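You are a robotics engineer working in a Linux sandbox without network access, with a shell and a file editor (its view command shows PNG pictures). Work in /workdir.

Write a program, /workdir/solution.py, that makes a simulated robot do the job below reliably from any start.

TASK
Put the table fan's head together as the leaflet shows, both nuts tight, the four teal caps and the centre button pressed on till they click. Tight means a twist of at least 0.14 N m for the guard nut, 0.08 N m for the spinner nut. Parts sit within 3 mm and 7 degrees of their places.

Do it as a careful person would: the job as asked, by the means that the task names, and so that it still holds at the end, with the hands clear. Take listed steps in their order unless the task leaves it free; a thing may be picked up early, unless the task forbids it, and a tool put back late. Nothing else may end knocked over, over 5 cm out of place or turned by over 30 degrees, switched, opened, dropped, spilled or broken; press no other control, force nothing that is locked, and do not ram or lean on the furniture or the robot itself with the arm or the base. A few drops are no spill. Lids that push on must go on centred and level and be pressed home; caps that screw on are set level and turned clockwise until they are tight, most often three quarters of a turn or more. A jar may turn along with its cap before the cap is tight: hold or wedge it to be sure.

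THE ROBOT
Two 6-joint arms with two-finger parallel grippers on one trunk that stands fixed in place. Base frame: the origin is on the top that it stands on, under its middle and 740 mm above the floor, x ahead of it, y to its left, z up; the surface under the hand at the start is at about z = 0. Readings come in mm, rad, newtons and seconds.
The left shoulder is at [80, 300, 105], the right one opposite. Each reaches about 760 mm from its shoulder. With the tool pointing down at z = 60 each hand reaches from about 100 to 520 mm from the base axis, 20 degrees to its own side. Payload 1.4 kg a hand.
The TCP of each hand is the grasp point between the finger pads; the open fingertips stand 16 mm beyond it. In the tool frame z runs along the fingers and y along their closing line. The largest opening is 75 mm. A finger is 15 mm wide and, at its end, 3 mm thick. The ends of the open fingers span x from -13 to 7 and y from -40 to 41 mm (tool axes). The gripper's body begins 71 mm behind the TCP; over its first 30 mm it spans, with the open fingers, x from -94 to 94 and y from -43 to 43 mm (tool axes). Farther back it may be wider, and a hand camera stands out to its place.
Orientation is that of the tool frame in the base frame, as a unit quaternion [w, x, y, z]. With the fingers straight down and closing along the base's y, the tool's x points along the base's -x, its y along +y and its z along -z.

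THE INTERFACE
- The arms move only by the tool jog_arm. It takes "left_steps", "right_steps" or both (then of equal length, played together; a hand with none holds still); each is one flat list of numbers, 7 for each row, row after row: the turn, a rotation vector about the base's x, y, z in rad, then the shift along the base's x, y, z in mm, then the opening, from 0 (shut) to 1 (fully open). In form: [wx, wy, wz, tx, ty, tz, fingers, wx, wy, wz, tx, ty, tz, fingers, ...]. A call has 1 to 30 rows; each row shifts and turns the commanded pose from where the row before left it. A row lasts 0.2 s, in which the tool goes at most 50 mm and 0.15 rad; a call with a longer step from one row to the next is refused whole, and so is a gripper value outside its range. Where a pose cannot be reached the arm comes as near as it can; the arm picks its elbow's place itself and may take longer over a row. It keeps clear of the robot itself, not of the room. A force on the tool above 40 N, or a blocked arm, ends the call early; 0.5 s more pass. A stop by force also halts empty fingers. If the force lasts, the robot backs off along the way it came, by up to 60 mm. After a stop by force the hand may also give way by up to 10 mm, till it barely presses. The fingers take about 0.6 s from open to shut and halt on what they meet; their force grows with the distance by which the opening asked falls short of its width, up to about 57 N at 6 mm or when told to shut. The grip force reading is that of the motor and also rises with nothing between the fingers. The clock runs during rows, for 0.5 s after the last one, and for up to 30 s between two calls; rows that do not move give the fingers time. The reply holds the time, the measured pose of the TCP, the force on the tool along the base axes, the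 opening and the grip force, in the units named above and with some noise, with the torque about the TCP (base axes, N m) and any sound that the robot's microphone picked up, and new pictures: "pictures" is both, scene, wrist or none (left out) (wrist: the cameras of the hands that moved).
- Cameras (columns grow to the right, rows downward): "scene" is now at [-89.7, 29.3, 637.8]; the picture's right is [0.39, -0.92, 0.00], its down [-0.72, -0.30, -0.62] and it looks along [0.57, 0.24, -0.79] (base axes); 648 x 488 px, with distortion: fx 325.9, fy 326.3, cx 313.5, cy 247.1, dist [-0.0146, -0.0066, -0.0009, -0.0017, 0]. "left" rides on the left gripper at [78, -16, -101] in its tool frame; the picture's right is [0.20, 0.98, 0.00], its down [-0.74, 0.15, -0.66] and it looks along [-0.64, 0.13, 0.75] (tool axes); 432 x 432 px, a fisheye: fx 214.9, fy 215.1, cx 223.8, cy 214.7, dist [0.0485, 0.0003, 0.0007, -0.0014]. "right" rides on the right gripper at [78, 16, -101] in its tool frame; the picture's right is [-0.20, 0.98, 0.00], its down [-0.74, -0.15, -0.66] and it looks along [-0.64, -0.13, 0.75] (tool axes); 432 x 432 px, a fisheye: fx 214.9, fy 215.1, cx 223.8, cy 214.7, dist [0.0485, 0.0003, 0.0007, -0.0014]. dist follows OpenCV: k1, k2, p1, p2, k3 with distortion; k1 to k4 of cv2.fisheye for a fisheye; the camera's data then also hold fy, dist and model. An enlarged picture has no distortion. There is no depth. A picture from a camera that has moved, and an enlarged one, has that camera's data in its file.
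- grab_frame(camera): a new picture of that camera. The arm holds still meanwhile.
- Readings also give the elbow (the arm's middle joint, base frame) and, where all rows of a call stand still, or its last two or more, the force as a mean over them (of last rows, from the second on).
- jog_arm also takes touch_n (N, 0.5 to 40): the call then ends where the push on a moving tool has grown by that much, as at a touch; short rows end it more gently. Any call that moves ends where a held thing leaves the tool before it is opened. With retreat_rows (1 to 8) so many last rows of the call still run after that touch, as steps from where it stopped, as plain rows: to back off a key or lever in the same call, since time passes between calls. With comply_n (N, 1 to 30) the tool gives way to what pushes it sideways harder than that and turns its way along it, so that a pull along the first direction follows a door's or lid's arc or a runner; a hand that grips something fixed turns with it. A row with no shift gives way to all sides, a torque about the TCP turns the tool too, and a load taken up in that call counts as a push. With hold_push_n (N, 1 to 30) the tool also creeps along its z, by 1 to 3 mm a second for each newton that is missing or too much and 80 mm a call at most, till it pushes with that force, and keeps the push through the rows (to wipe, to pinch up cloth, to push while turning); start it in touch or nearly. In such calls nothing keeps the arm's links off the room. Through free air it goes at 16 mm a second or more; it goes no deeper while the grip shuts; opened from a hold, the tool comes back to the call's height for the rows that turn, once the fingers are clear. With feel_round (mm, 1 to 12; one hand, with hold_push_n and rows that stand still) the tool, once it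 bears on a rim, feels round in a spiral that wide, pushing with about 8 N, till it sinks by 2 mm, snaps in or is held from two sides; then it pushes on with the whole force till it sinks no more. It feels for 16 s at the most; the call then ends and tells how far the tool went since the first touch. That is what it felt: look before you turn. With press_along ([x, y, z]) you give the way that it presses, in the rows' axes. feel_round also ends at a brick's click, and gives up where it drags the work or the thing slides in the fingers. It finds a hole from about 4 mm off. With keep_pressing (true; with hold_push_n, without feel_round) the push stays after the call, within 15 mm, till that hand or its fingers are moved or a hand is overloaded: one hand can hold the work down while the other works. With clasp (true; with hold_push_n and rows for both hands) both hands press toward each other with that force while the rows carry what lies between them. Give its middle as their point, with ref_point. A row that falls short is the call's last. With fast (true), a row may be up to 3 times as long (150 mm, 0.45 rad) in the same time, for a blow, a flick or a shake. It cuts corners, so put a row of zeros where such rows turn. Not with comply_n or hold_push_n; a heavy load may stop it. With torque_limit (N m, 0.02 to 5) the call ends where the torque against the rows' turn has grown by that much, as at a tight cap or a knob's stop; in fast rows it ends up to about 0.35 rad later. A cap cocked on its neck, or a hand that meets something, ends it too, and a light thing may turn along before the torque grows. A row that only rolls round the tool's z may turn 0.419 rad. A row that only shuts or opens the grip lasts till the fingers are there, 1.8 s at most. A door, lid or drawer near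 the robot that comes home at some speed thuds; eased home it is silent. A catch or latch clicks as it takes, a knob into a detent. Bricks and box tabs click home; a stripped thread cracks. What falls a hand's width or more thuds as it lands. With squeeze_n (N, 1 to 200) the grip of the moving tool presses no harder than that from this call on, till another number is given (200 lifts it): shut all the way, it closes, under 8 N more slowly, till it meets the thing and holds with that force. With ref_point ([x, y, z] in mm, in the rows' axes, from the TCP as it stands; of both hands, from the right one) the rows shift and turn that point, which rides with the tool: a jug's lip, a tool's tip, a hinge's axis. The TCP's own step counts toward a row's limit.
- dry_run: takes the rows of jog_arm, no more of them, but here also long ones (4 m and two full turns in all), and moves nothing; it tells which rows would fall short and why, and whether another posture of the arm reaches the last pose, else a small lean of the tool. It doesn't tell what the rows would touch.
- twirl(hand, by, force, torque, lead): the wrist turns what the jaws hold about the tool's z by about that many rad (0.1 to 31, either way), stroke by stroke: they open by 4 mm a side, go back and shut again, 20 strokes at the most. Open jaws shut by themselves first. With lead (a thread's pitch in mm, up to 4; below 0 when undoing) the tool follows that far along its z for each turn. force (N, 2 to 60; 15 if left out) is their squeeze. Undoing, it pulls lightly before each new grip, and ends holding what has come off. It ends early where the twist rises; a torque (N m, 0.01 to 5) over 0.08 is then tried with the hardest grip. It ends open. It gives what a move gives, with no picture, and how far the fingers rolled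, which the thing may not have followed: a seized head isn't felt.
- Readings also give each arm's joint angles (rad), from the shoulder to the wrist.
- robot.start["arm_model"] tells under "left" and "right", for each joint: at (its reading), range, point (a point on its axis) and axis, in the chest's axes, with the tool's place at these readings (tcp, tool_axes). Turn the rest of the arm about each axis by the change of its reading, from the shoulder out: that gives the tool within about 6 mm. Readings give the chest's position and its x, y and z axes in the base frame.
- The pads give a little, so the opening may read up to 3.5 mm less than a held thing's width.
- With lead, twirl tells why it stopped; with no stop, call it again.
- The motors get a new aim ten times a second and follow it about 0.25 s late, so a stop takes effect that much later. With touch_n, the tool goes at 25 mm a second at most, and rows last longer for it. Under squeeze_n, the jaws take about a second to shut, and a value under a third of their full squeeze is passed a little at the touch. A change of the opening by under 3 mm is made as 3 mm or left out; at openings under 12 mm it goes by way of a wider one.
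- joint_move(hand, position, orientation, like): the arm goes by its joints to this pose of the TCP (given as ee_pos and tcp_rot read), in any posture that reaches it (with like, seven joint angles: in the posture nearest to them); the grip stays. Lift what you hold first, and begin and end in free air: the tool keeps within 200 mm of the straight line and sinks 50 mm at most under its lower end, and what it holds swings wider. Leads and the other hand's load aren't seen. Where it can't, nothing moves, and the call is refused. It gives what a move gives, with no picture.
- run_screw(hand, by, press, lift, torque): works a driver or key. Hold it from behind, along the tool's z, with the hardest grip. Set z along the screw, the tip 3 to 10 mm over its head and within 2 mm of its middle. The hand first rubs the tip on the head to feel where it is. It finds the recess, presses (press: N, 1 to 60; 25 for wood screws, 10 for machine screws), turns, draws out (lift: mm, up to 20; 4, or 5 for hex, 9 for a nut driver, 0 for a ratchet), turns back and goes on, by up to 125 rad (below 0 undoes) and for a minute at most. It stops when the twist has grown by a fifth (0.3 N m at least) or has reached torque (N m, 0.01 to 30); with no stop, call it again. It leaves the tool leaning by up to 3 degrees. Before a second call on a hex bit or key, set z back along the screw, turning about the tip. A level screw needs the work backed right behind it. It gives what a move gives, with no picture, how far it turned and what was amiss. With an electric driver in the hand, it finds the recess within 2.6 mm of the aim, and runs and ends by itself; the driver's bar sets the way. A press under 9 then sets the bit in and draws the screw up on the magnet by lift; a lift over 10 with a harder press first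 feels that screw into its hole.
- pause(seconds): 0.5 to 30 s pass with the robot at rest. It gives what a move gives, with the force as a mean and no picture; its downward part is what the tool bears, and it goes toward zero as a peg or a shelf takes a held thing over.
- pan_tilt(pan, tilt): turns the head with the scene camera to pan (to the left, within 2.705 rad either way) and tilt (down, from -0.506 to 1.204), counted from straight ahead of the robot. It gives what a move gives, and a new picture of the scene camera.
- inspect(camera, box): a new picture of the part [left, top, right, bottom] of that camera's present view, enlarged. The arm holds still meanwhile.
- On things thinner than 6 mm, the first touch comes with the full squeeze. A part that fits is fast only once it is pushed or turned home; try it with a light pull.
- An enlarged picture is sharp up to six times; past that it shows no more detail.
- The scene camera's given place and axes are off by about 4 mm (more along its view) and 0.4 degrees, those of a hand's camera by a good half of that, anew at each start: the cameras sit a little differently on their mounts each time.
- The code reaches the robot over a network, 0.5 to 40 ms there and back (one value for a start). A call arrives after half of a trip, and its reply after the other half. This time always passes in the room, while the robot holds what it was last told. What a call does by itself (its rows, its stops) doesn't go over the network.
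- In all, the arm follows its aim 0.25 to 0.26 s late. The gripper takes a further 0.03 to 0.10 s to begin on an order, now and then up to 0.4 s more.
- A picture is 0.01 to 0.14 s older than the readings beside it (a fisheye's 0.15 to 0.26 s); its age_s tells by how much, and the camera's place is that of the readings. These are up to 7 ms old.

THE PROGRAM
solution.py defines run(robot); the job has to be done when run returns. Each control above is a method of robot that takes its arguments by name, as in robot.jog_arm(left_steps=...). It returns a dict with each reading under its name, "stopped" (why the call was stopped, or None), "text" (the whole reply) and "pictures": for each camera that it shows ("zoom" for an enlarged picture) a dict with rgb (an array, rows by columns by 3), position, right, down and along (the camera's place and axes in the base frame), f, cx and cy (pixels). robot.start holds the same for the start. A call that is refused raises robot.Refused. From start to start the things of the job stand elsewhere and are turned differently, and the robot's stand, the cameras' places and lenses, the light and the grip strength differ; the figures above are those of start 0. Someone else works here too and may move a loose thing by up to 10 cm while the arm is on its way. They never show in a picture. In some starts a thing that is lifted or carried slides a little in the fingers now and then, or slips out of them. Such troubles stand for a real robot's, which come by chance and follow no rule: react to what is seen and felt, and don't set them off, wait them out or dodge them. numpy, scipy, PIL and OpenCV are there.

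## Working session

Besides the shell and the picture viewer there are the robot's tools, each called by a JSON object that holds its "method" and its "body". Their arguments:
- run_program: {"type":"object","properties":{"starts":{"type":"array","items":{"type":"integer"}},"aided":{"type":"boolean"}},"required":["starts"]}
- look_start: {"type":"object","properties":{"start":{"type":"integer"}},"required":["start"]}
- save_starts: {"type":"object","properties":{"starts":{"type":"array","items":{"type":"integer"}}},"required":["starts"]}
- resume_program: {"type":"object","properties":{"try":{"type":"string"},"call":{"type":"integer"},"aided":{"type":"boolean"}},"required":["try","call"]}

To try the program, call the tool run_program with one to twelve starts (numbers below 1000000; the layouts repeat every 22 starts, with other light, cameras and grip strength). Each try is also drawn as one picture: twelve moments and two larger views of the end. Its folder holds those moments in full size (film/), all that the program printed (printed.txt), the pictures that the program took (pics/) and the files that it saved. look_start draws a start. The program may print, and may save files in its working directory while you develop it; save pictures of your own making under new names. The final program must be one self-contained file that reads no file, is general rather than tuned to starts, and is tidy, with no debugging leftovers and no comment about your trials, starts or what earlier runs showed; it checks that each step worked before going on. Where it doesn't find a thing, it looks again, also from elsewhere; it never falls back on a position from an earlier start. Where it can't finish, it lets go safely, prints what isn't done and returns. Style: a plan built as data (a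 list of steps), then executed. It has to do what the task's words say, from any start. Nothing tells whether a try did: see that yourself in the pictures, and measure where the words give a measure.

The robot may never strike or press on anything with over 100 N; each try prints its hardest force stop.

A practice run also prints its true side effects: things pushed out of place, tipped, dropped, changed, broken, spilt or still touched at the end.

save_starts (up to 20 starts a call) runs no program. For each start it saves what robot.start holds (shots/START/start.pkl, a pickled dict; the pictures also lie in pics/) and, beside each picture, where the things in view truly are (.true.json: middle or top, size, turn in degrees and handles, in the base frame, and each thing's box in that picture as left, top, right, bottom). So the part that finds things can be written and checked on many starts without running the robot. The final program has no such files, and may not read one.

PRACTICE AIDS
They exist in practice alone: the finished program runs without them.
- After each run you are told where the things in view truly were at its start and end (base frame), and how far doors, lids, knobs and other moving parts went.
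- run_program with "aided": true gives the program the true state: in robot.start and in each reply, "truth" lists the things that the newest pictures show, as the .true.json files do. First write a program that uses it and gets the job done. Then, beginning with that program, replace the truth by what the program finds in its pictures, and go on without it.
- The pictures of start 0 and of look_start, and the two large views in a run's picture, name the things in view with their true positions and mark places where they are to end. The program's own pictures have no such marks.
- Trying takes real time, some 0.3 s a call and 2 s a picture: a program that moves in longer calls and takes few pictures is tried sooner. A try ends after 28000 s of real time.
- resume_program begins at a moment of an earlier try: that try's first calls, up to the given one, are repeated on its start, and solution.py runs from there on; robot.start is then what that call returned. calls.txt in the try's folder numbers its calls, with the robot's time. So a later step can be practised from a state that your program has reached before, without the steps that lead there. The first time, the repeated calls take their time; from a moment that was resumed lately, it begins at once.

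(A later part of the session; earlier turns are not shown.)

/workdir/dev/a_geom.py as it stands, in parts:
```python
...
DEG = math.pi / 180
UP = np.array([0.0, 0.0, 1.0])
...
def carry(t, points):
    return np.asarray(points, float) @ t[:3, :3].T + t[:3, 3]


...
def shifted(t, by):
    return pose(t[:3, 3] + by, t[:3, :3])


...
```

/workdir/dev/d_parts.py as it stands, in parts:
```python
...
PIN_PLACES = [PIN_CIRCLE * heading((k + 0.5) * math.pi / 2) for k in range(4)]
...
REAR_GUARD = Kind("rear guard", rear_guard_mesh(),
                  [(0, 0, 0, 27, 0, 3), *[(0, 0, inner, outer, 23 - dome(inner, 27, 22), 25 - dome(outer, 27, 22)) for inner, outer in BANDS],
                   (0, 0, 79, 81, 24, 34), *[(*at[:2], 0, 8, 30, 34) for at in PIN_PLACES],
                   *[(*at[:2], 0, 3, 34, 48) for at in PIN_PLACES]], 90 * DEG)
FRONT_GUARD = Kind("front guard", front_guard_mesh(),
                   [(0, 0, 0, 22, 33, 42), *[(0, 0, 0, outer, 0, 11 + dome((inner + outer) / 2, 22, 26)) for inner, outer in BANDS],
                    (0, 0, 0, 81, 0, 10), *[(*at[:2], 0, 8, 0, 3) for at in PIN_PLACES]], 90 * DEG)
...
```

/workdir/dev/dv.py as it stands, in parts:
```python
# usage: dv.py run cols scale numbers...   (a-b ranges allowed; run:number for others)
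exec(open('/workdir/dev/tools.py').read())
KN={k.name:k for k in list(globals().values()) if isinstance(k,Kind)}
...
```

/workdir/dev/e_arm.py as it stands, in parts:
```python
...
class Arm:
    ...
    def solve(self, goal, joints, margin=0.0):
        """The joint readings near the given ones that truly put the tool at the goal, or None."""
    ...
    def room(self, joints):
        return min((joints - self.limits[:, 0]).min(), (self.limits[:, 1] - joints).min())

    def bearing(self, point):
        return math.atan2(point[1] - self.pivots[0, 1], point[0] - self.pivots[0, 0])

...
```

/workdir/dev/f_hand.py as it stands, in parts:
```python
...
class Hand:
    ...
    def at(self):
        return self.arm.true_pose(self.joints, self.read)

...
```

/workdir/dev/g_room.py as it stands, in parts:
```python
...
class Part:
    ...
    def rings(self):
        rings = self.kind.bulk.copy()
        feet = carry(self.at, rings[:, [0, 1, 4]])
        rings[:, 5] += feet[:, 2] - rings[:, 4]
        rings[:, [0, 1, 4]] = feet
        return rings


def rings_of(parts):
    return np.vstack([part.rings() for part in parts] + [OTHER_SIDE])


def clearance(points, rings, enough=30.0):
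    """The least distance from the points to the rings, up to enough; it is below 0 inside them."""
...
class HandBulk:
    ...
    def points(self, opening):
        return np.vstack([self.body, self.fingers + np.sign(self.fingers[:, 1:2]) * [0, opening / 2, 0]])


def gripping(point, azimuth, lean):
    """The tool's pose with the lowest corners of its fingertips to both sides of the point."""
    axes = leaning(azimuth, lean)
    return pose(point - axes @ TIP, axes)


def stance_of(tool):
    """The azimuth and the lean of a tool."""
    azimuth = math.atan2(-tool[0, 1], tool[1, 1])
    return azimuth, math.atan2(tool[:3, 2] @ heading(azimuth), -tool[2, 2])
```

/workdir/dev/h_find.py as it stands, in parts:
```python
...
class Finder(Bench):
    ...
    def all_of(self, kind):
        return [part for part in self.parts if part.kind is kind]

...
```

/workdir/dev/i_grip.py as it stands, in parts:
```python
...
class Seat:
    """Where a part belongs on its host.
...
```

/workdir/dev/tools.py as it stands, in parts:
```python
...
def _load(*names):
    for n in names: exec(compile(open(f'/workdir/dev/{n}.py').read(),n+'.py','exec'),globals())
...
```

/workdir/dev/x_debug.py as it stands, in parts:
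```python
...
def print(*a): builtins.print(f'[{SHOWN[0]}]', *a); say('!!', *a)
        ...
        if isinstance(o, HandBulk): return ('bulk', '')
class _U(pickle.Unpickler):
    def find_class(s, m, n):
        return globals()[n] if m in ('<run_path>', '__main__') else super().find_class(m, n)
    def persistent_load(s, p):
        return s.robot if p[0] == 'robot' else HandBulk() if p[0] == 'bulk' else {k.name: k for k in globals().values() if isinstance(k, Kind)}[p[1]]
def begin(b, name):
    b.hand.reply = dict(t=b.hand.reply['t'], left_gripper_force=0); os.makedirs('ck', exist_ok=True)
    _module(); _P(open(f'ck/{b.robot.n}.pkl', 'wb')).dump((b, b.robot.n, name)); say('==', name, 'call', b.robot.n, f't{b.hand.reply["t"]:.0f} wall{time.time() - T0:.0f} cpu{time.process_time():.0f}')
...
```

```bash
cd /workdir/runs/034_start5; python -c "
import numpy as np
r=np.load('rec.npy'); aim,q=r[:,:6],r[:,6:12]
f=lambda v,p=0:' '.join(f'{x:.{p}f}' for x in v)
for k in range(len(r)):
    print(int(r[k,-1]), f((r[k,12:18]-r[0,12:18])*1e3),'|',f((aim[k]-q[k])*1e3),'|',f(r[k,18:21],1))
"
```

```text
0 0 0 0 0 0 0 | 6 10 -1 -2 4 1 | 0.0 0.0 0.0
1 0 0 0 0 0 0 | 6 10 -1 -2 4 1 | 0.0 0.0 0.0
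1 0 0 0 0 0 0 | 6 10 0 -2 4 1 | 0.1 -0.0 -0.0
1 0 0 0 0 0 0 | 6 10 0 -2 4 1 | 0.1 -0.1 -0.0
1 0 2 0 0 0 0 | 6 9 1 -3 4 1 | 0.1 -0.1 0.0
2 0 2 0 0 0 0 | 6 9 1 -3 4 1 | 0.1 -0.1 0.0
2 0 2 0 0 0 0 | 6 9 1 -3 4 1 | 0.1 -0.1 0.0
2 0 2 0 0 0 0 | 6 9 1 -3 4 1 | 0.1 -0.1 0.0
2 0 2 0 0 0 0 | 6 9 1 -3 4 1 | 0.1 -0.1 0.0
2 0 2 0 0 0 0 | 6 9 1 -3 4 1 | 0.1 -0.1 0.0
3 0 6 0 0 0 0 | 6 1 12 -10 3 1 | 0.8 0.0 -1.9
3 0 6 16 -10 0 0 | 5 3 -6 1 3 -0 | 0.2 -0.4 -6.7
3 0 6 21 -13 0 0 | 6 -0 -0 -3 4 1 | 0.4 -0.2 -7.8
3 0 6 25 -17 0 0 | 6 -1 3 -5 5 1 | 0.6 -0.1 -8.5
3 0 6 25 -19 0 2 | 4 -3 9 -9 4 -1 | 0.4 -0.8 -8.7
3 0 6 30 -20 0 0 | 6 -4 11 -11 4 1 | 0.7 -0.3 -9.4
3 0 2 42 -27 0 0 | 6 -4 7 -11 4 1 | 0.1 0.3 -11.6
3 0 2 42 -29 0 2 | 5 -3 10 -12 2 -2 | 0.1 -0.1 -11.6
3 0 2 44 -33 0 2 | 5 -5 15 -13 2 -1 | 0.8 -0.2 -12.0
3 2 2 51 -38 1 2 | 5 -5 12 -12 4 -1 | 0.4 -0.8 -13.8
4 0 2 47 -36 1 2 | 3 -1 9 -11 1 -3 | 0.7 -0.7 -13.0
4 0 2 44 -38 1 2 | 3 2 8 -11 2 -3 | 1.4 -0.8 -12.0
4 0 4 39 -34 1 2 | 3 5 8 -12 2 -3 | 2.1 -0.7 -10.5
4 0 4 39 -34 1 2 | 2 9 1 -10 1 -4 | 2.1 -0.7 -10.5
4 -2 13 23 -31 0 2 | 3 7 4 -6 0 -5 | 4.6 -0.9 -10.4
4 -2 16 21 -33 0 2 | 1 9 -2 -2 -1 -6 | 5.1 -1.5 -11.1
4 -2 18 16 -31 0 2 | 1 10 -2 -3 -1 -7 | 5.7 -1.6 -10.7
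4 -2 21 11 -29 0 2 | 0 12 -6 0 -2 -7 | 6.7 -1.7 -10.6
4 -3 25 5 -26 0 0 | 0 13 -6 -3 -1 -7 | 7.0 -1.4 -10.4
4 -3 35 -10 -20 0 0 | 0 9 1 -4 -1 -7 | 9.2 -1.8 -10.2
5 -3 34 5 -24 0 0 | 1 6 -7 -3 -0 -5 | 7.4 -1.1 -14.3
5 -3 34 5 -24 0 0 | 2 2 -0 -6 0 -4 | 7.2 -1.0 -14.2
5 -3 34 5 -24 0 0 | 3 -3 7 -8 1 -3 | 7.2 -1.0 -14.2
5 -3 28 14 -26 0 0 | 3 -3 6 -9 1 -3 | 6.0 -0.8 -14.7
5 -3 21 21 -27 0 0 | 4 -3 10 -13 2 -2 | 4.8 -0.4 -13.6
5 -2 14 32 -31 1 0 | 4 0 5 -11 1 -3 | 3.1 -0.4 -13.7
5 -2 13 35 -33 1 0 | 4 -1 5 -10 2 -2 | 2.7 -0.2 -14.2
5 -2 11 42 -34 1 0 | 5 -4 7 -9 3 -0 | 2.3 -0.5 -14.7
5 -2 7 45 -34 1 0 | 5 -7 13 -14 3 -1 | 1.5 -0.2 -14.5
5 0 7 51 -40 1 0 | 6 -9 12 -10 3 -1 | 1.3 -0.2 -15.6
6 -2 -1 61 -43 1 0 | 4 -4 6 -9 2 -2 | 0.1 0.6 -15.1
6 -2 -1 61 -43 1 0 | 2 -8 13 -13 -1 -4 | 0.3 0.9 -14.9
6 -3 -5 65 -43 0 -2 | 3 -5 8 -9 -1 -3 | 0.3 2.2 -14.6
6 -7 -5 63 -43 0 -4 | 3 -8 16 -14 -1 -5 | 0.8 2.9 -14.0
6 -9 -12 75 -48 0 -5 | 3 -4 8 -11 -3 -5 | -0.0 4.6 -14.4
6 -12 -12 73 -47 0 -7 | 4 -4 10 -10 -4 -5 | 0.7 5.9 -13.7
6 -16 -15 77 -47 -2 -9 | 4 -4 10 -13 -5 -5 | 0.3 7.6 -14.0
6 -16 -17 80 -48 -2 -9 | 3 -2 7 -9 -4 -6 | 0.3 7.8 -13.8
6 -16 -19 84 -50 -2 -9 | 1 -5 12 -13 -6 -8 | 0.1 8.3 -14.1
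6 -23 -22 91 -52 -6 -14 | 5 -1 5 -10 -4 -5 | -0.0 10.9 -14.3
7 -21 -22 91 -52 -6 -14 | 7 -0 3 -10 -3 -3 | 0.0 10.8 -14.2
7 -21 -22 89 -52 -6 -14 | 9 4 -2 -6 -1 -2 | 0.0 10.3 -13.7
7 -19 -22 87 -52 -6 -14 | 8 3 -0 -7 -0 0 | 0.1 9.2 -13.6
7 -16 -21 77 -48 -6 -12 | 8 5 8 -10 0 0 | 0.6 7.8 -10.5
7 -14 -21 72 -47 -6 -11 | 9 7 5 -8 2 3 | 0.5 7.0 -9.8
7 -12 -17 66 -45 -6 -11 | 10 4 11 -10 5 3 | 1.3 5.9 -9.9
7 -12 -12 58 -41 -4 -9 | 11 1 17 -13 5 3 | 1.7 4.8 -9.4
7 -5 -12 61 -43 -2 -4 | 5 4 8 -9 1 -1 | 0.3 2.3 -10.8
7 -5 -12 61 -43 -2 -4 | 7 6 4 -8 2 1 | 0.3 2.2 -10.9
7 -2 -10 61 -45 0 -2 | 6 5 6 -8 3 1 | 0.1 0.1 -10.9
8 -2 -7 52 -41 0 -2 | 6 3 6 -7 3 2 | 0.6 0.2 -10.4
8 0 -5 45 -36 0 0 | 5 4 5 -4 2 1 | 0.7 -0.2 -9.2
8 0 -3 40 -31 0 0 | 5 4 5 -4 3 1 | 0.7 -0.1 -8.2
8 0 -3 40 -31 0 0 | 5 6 -2 1 3 1 | 0.7 -0.1 -8.2
8 0 -1 32 -26 0 2 | 4 6 1 0 2 0 | 0.9 -0.8 -6.3
8 0 -1 26 -22 0 2 | 4 8 -3 2 2 1 | 0.4 -0.4 -5.3
8 2 -1 21 -17 0 2 | 3 7 -0 0 1 -0 | 0.5 -1.0 -4.1
8 0 0 18 -13 0 2 | 4 9 -7 5 2 0 | 0.5 -0.6 -4.0
8 0 0 16 -12 0 2 | 4 11 -11 7 1 0 | 0.1 -0.6 -3.2
8 0 2 9 -5 0 2 | 5 9 -9 5 2 0 | 0.3 -0.3 -2.8
```

```bash
cd /workdir/runs; for s in 2 9 15; do echo "-- $s"; cut -c1-130 032_start$s/log.txt | grep "over \|way \|!!\|aside\| on rear\|>>\|lowered" | head -16; done; grep -n "left the tool\|held" 032_start2/log.txt | tail -5 | cut -c1-200; tail -32 032_start2/log.txt | cut -c1-150
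```

```text
-- 2
[36] == clear the way for the guards call 83 t56 wall65 cpu8
[36] way rear guard merit 29.7 [-14.14 55.00]
[61]  lowered t107 tip [461.32 156.50 111.12] az-13.3 lean55.9 w4.7 g49.5 F [-0.48 0.27 0.66] M [-0.04 0.00 -0.01]
[63]  over [0.65 1.34 3.05]
[63]  lowered t112 tip [461.60 155.96 108.74] az-13.9 lean55.6 w4.7 g50.0 F [0.12 -0.06 -0.41] M [0.06 -0.01 -0.04]
[65]  over [0.48 0.27 0.15]
[67]  on rear guard 0.57 [0.57 -0.14 1.11] tilt 0.0 yaw -0.1
[67] way guard nut merit 23.5 [-74.38 49.00]
[72] !! start the guard nut: no free way for the hand
[72] !! start the guard nut: no free way for the hand
[72] !! start the guard nut: no free way for the hand
[72] !! start the guard nut: no free way for the hand
[72] aside guard nut [495.49 185.20 20.73] [434.00 234.00 11.00]
[72]    >> ['stopped in row 14 (left hand): the held thing left the tool; the commanded pose is now the measured one']
[72] !! take the hand clear: the arm was stopped: stopped in row 14 (left hand): the held thing left the tool
[76] !! Not done: start the guard nut; tighten the guard nut; put the spacer on; put the propeller on; start the spinner nut; tigh
-- 9
[40] == clear the way for the guards call 81 t54 wall66 cpu9
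[40] way rear guard merit 31.4 [-13.45 49.00]
[61]  lowered t93 tip [438.42 164.49 110.07] az-13.2 lean49.6 w4.8 g55.8 F [-0.82 0.04 1.67] M [-0.01 0.00 -0.03]
[63]  over [0.46 0.74 2.70]
[63]  lowered t98 tip [438.66 163.78 108.34] az-13.6 lean49.1 w4.8 g56.2 F [1.12 -0.35 0.23] M [0.02 -0.02 -0.05]
[65]  over [-0.00 0.38 0.32]
[67]  on rear guard 0.68 [-0.21 0.32 0.39] tilt 0.1 yaw 0.4
[67] way guard nut merit 26.3 [-87.78 45.00]
[72] !! start the guard nut: no free way for the hand
[72] !! start the guard nut: no free way for the hand
[72] !! start the guard nut: no free way for the hand
[72] !! start the guard nut: no free way for the hand
[72] aside guard nut [485.23 200.81 21.29] [472.00 262.00 11.00]
[76] !! Not done: start the guard nut; tighten the guard nut; put the spacer on; put the propeller on; start the spinner nut; tigh
-- 15
[39] == clear the way for the guards call 79 t52 wall64 cpu9
[39] way rear guard merit 31.4 [-13.37 49.00]
[64]  lowered t98 tip [441.06 165.45 110.58] az-13.1 lean48.8 w4.5 g59.5 F [-0.53 0.10 -0.24] M [0.01 0.02 -0.01]
[66]  over [-0.84 0.60 1.27]
[66]  lowered t103 tip [442.43 165.33 109.90] az-14.0 lean48.9 w4.5 g59.3 F [-0.01 0.67 -0.72] M [0.00 0.02 -0.01]
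[68]  over [-0.22 0.44 0.35]
[70]  on rear guard 0.64 [0.11 -0.01 1.01] tilt 0.1 yaw -0.8
[70] way guard nut merit 26.3 [-87.62 45.00]
[75] !! start the guard nut: no free way for the hand
[75] !! start the guard nut: no free way for the hand
[75] !! start the guard nut: no free way for the hand
[75] !! start the guard nut: no free way for the hand
[75] aside guard nut [486.70 200.73 20.01] [478.00 260.00 11.00]
[79] !! Not done: start the guard nut; tighten the guard nut; put the spacer on; put the propeller on; start the spinner nut; tigh
82:[62]  held 0.69 [-0.08 -0.01 0.01 0.01 -0.01 0.13] 4.7
86:[64]  held 0.67 [0.37 0.28 -0.02 0.00 0.02 0.20] 4.7
98:[72]  held 0.72 [2.02 0.01 0.31 0.00 0.05 0.87] 38.5
108:[72]    >> ['stopped in row 14 (left hand): the held thing left the tool; the commanded pose is now the measured one']
109:[72] !! take the hand clear: the arm was stopped: stopped in row 14 (left hand): the held thing left the tool
[63]  host 0.70 [2.44 -1.58 0.75 0.18 -0.06 -0.16]
[63]  over [0.65 1.34 3.05]
[63]  lowered t112 tip [461.60 155.96 108.74] az-13.9 lean55.6 w4.7 g50.0 F [0.12 -0.06 -0.41] M [0.06 -0.01 -0.04]
[64]  held 0.67 [0.37 0.28 -0.02 0.00 0.02 0.20] 4.7
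[65]  host 0.68 [2.46 -1.61 1.04 0.08 -0.11 -0.08]
[65]  over [0.48 0.27 0.15]
[65]  open t114 tip [462.04 156.30 109.01] az-13.9 lean55.8 w27.7 g0.1 F [0.39 -0.41 -0.19] M [0.03 0.02 0.01]
[67]  host 0.60 [2.49 0.09 1.09 0.08 -0.09 0.20]
[67]  on rear guard 0.57 [0.57 -0.14 1.11] tilt 0.0 yaw -0.1
[67] == start the guard nut call 159 t115 wall165 cpu14
[67] way guard nut merit 23.5 [-74.38 49.00]
[69]  lying guard nut 0.69 329 [494.23 187.87 10.05] [3.91 -1.82 -0.98 -0.17 -0.30 0.42]
[71]  lying guard nut 0.69 438 [494.46 185.59 9.66] [0.24 -2.28 -0.39 0.06 -0.15 -0.40]
[71]  down t128 tip [494.38 185.57 13.10] az-74.5 lean49.0 w52.6 g0.1 F [0.10 0.10 0.10] M [0.00 0.06 -0.01]
[71]  shut t129 tip [495.00 186.97 13.06] az-74.2 lean49.0 w38.5 g29.2 F [0.25 0.40 0.10] M [0.03 -0.06 0.01]
[72]  held 0.72 [2.02 0.01 0.31 0.00 0.05 0.87] 38.5
[72] !! start the guard nut: no free way for the hand
[72] == start the guard nut call 175 t131 wall183 cpu17
[72] !! start the guard nut: no free way for the hand
[72] == start the guard nut call 178 t133 wall186 cpu17
[72] !! start the guard nut: no free way for the hand
[72] == start the guard nut call 181 t136 wall189 cpu18
[72] !! start the guard nut: no free way for the hand
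[72] == take the hand clear call 184 t138 wall192 cpu18
[72] aside guard nut [495.49 185.20 20.73] [434.00 234.00 11.00]
[72]    >> ['stopped in row 14 (left hand): the held thing left the tool; the commanded pose is now the measured one']
[72] !! take the hand clear: the arm was stopped: stopped in row 14 (left hand): the held thing left the tool
[72] == take the hand clear call 187 t144 wall198 cpu19
[73] spot guard nut 0.91 [436.00 228.00 11.00]
[75]  lying guard nut 0.57 412 [437.82 228.85 10.84] [1.82 0.85 -0.16 -0.05 -0.46 -27.62]
[76] !! Not done: start the guard nut; tighten the guard nut; put the spacer on; put the propeller on; start the spinner nut; tighten the spinner nut;
[76] == end wall208 cpu20
```

```bash
cd /workdir/runs/032_start2; sed -n 183,192p calls.txt | cut -c1-260; ls film | head -20; cd /workdir/dev; cat > /tmp/q.py <<'EOF'
exec(open('/workdir/dev/tools.py').read())
import pickle
src=open('/workdir/dev/x_debug.py').read()
exec(src[src.index('class _U'):src.index('def begin')])
for c in (184,187):
    u=_U(open(f'/workdir/runs/032_start2/ck/{c}.pkl','rb')); u.robot=None
    b,n,name=u.load(); print(c,b.hand.tip,np.array(stance_of(b.hand.at))/DEG,b.hand.width)
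print(b.arm.limits)
EOF
python /tmp/q.py; head -30 tools.py
```

```text
183 138.3 s jog_arm
184 138.3 s dry_run
185 139.5 s dry_run
186 139.8 s dry_run
187 144.2 s jog_arm
188 145.2 s pause
189 146.1 s jog_arm
190 147.2 s jog_arm
191 148.5 s jog_arm
192 148.6 s dry_run
00_0s.png
01_11s.png
02_29s.png
03_40s.png
04_51s.png
05_64s.png
06_80s.png
07_91s.png
08_102s.png
09_120s.png
10_144s.png
11_156s.png
import sys,json,glob,pickle,os
def _load(*names):
    for n in names: exec(compile(open(f'/workdir/dev/{n}.py').read(),n+'.py','exec'),globals())
_load('a_geom','b_mesh','c_view','d_parts','e_arm','f_hand')
np.set_printoptions(precision=2,suppress=True,linewidth=170)
def load_view(path):
    c=json.load(open(path[:-4]+'.json')); c['rgb']=cv2.imread(path)[...,::-1].copy()
    R=Rotation.from_matrix(np.array([c['right'],c['down'],c['along']]).T).as_matrix()
    v=View(c,pose(c['position'],R)); v.name=os.path.basename(path)[:-4]; return v
def draw(view,items,k=2,screens=(),gain=1.3):
    im=cv2.resize(np.clip(view.rgb[...,::-1]*gain,0,255).astype(np.uint8),None,fx=k,fy=k,interpolation=cv2.INTER_CUBIC)
    for (mesh,at),col in zip(items,[(0,0,255),(0,255,255),(255,0,255),(255,255,0)]*9):
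        c=Contour(view,mesh,at,screens,4.0)
        for u in (c.pixels+0.5)*k-0.5: cv2.circle(im,tuple(np.rint(u*16).astype(int)),14,col,-1,cv2.LINE_AA,4)
    cv2.putText(im,getattr(view,'name',''),(4,16),0,0.55,(255,255,0),1)
    return im
def sheet(ims,cols,path='/workdir/pics/m.png'):
    h=max(i.shape[0] for i in ims); w=max(i.shape[1] for i in ims)
    W=np.zeros((h*((len(ims)+cols-1)//cols),w*cols,3),np.uint8)
    for i,im in enumerate(ims): W[(i//cols)*h:(i//cols)*h+im.shape[0],(i%cols)*w:(i%cols)*w+im.shape[1]]=im
    cv2.imwrite(path,W)
def dimfit(views,ats,build,P,free,reaches=(8,6,4,3,2,2),sig=None):
    """joint fit of per-view poses and shape parameters"""
    P=dict(P); ats=list(ats); P0=dict(P); nf=len(free)
    for reach in reaches:
        mesh=build(P); F=[]
        for v,at in zip(views,ats):
            c=Contour(v,mesh,at,(),3.0); off,cl=nearest_edges(v,c,reach); F.append((c,(c.pixels*c.normals).sum(1)+off,cl))
        def miss(mesh,ats):
            out=[]Traceback (most recent call last):
  File "/tmp/q.py", line 7, in <module>
    b,n,name=u.load(); print(c,b.hand.tip,np.array(stance_of(b.hand.at))/DEG,b.hand.width)
             ~~~~~~^^
  File "<string>", line 3, in find_class
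KeyError: 'Fitter'
```

View /workdir/runs/032_start2/film.png

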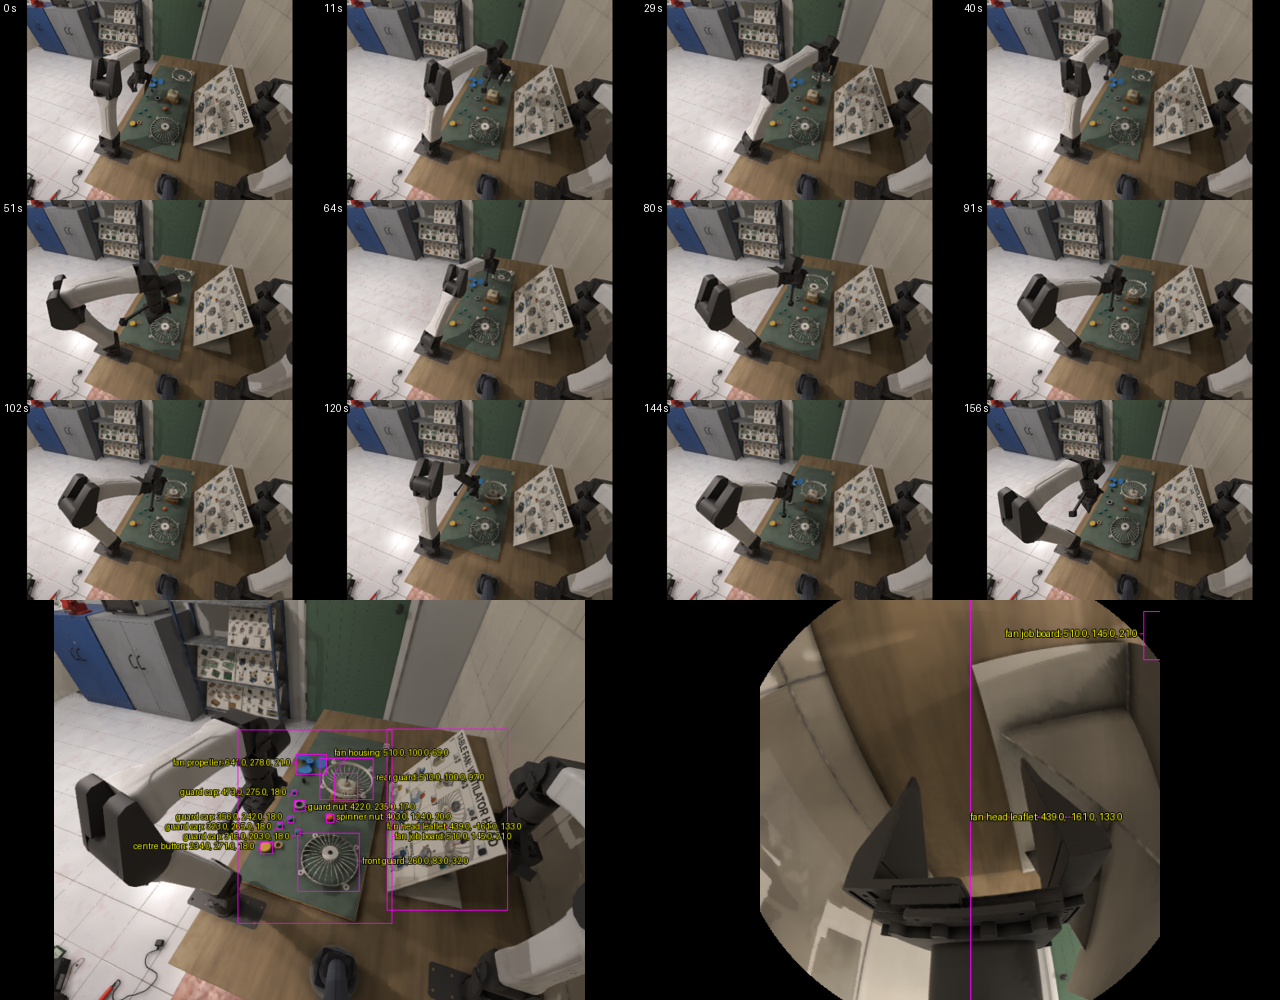

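```bash
cd /workdir/dev; cat > full.py <<'EOF'
exec(open('/workdir/dev/tools.py').read())
_load('g_room','g_spot','h_bench','h_find','i_grip','j_fit','n_plan')
_src=open('/workdir/dev/x_debug.py').read()
exec(_src[_src.index('class _U'):_src.index('def begin')])
K6 = np.array([1, 1, 1, 1 / DEG, 1 / DEG, 1 / DEG])
say=print
def show(*a,**k): pass
class FakeRobot:
    class Refused(Exception): pass
    def dry_run(s,**k): return dict(text='')
def ck(run,c):
    u=_U(open(f'/workdir/runs/{run}/ck/{c}.pkl','rb')); u.robot=FakeRobot()
    return u.load()[0]
EOF
cat > /tmp/q.py <<'EOF'
exec(open('/workdir/dev/full.py').read())
for c in (184,187):
    b=ck('032_start2',c); print(c,b.hand.tip,np.array(stance_of(b.hand.at))/DEG,b.hand.width)
print(b.arm.limits.T, b.arm.home)
EOF
python /tmp/q.py; cat lay.py | head -30
```

```text
184 [493.97 186.13  23.62] [-74.38  48.7 ] 38.5
187 [434.78 232.36  56.31] [ 1.83 47.24] 0.0
[[-2.58 -1.54  0.03 -1.54  0.03 -2.06]
 [ 3.02  2.06  3.05  1.54  3.11  2.06]] [0.01 0.45 1.28 1.43 1.57 0.01]
import json,glob,cv2,numpy as np,math
R={'rear guard':99,'front guard':99,'fan propeller':66,'guard nut':20,'spinner nut':13,'shaft spacer':7.5,'guard cap':7.5,'centre button':17,'fan housing':45}
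C={'rear guard':(200,200,200),'front guard':(255,255,255),'fan propeller':(255,120,0),'guard nut':(150,150,150),'spinner nut':(0,100,255),'shaft spacer':(0,0,0),'guard cap':(200,200,0),'centre button':(0,220,255),'fan housing':(180,220,220)}
ims=[]
for s in range(20):
    T={}
    for f in glob.glob(f'shots/{s}/pics/*.true.json'):
        for t in json.load(open(f))['things']: T[(t['name'],round(t['centre'][0]),round(t['centre'][1]))]=t
    k=0.55; im=np.full((int(420*k),int(840*k),3),40,np.uint8); P=lambda x,y:(int((x-80)*k),int((360-y)*k))
    cv2.rectangle(im,P(120,312),P(900,-22),(60,100,60),-1); cv2.circle(im,P(510,100),int(81*k),(0,0,255),1)
    for t in T.values():
        if t['name'] in R:
            x,y=t['centre'][:2]; r=R[t['name']]
            if r==99:
                cv2.circle(im,P(x,y),int(81*k),C[t['name']],1)
                for j in range(4):
                    a=math.radians(t['yaw']+45+90*j); cv2.circle(im,P(x+91*math.cos(a),y+91*math.sin(a)),4,C[t['name']],1)
            elif r==66:
                cv2.circle(im,P(x,y),int(66*k),C[t['name']],1); cv2.circle(im,P(x,y),8,C[t['name']],-1)
            else: cv2.circle(im,P(x,y),max(3,int(r*k)),C[t['name']],-1)
    cv2.putText(im,str(s),(2,14),0,0.5,(0,255,255),1); ims.append(im)
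cv2.imwrite('pics/m.png',np.vstack([np.hstack(ims[i*4:i*4+4]) for i in range(5)]))
```

```bash
cd /workdir/dev; cat > /tmp/q.py <<'EOF'
exec(open('/workdir/dev/full.py').read())
b=ck('032_start5',587)
rear=b.all_of(REAR_GUARD)[0]; rings=rings_of([rear,b.all_of(FRONT_GUARD)[0]])
for pin in (0,3):
  seat=Seat(rear,PIN_PLACES[pin]+37*UP,[(11,0.6)]); p=seat.at[:3,3]; out=math.atan2(*(p-rear.place)[1::-1]); print('pin',p,out/DEG,b.arm.bearing(p)/DEG)
  R=rings[rings[:,5]>p[2]+2]
  for lean in (22,26,33,41):
    row=[]
    for off in (-75,-60,-45,-30,30,45,60,75):
        tool=gripping(p+7.5*UP,out+off*DEG,lean*DEG)
        j=[b.arm.solve(shifted(tool,h*UP),b.arm.home) for h in (0,19)]
        if j[0] is None or j[1] is None: row.append(f'{off}: --'); continue
        eye=(tool@b.hand.mount)[:3,3]; line=np.linspace(p+3*UP,eye,30)[2:]
        row.append(f'{off}: j{min(b.arm.room(x) for x in j):.2f} f{clearance(carry(tool,b.bulk.points(15)),R):.1f}/{clearance(carry(tool,b.bulk.points(21)),R):.1f} s{clearance(line,R):.0f}')
    print(lean,' | '.join(row))
EOF
python /tmp/q.py
```

```text
pin [562.49 175.01 110.  ] 46.18179130128721 -13.957386851956409
22 -75: -- | -60: -- | -45: -- | -30: -- | 30: -- | 45: -- | 60: -- | 75: --
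26 -75: -- | -60: -- | -45: -- | -30: -- | 30: -- | 45: -- | 60: -- | 75: --
33 -75: j0.53 f-0.5/-1.4 s5 | -60: j0.57 f-0.1/-0.9 s0 | -45: j0.53 f0.7/-0.9 s-3 | -30: j0.41 f1.6/0.7 s-6 | 30: -- | 45: -- | 60: -- | 75: --
41 -75: j0.84 f-0.6/-1.8 s4 | -60: j0.88 f-0.6/-1.8 s-2 | -45: j0.84 f-0.4/-1.8 s-6 | -30: j0.71 f0.2/-0.4 s-10 | 30: -- | 45: -- | 60: -- | 75: --
pin [565.14  46.35 110.  ] -43.818208698712816 -26.654093441849295
22 -75: -- | -60: -- | -45: -- | -30: -- | 30: -- | 45: -- | 60: -- | 75: --
26 -75: -- | -60: -- | -45: -- | -30: -- | 30: -- | 45: -- | 60: -- | 75: --
33 -75: -- | -60: -- | -45: -- | -30: -- | 30: -- | 45: -- | 60: -- | 75: --
41 -75: -- | -60: -- | -45: -- | -30: -- | 30: j0.70 f0.3/-0.1 s-7 | 45: j0.54 f-0.1/-1.8 s-2 | 60: -- | 75: --
```

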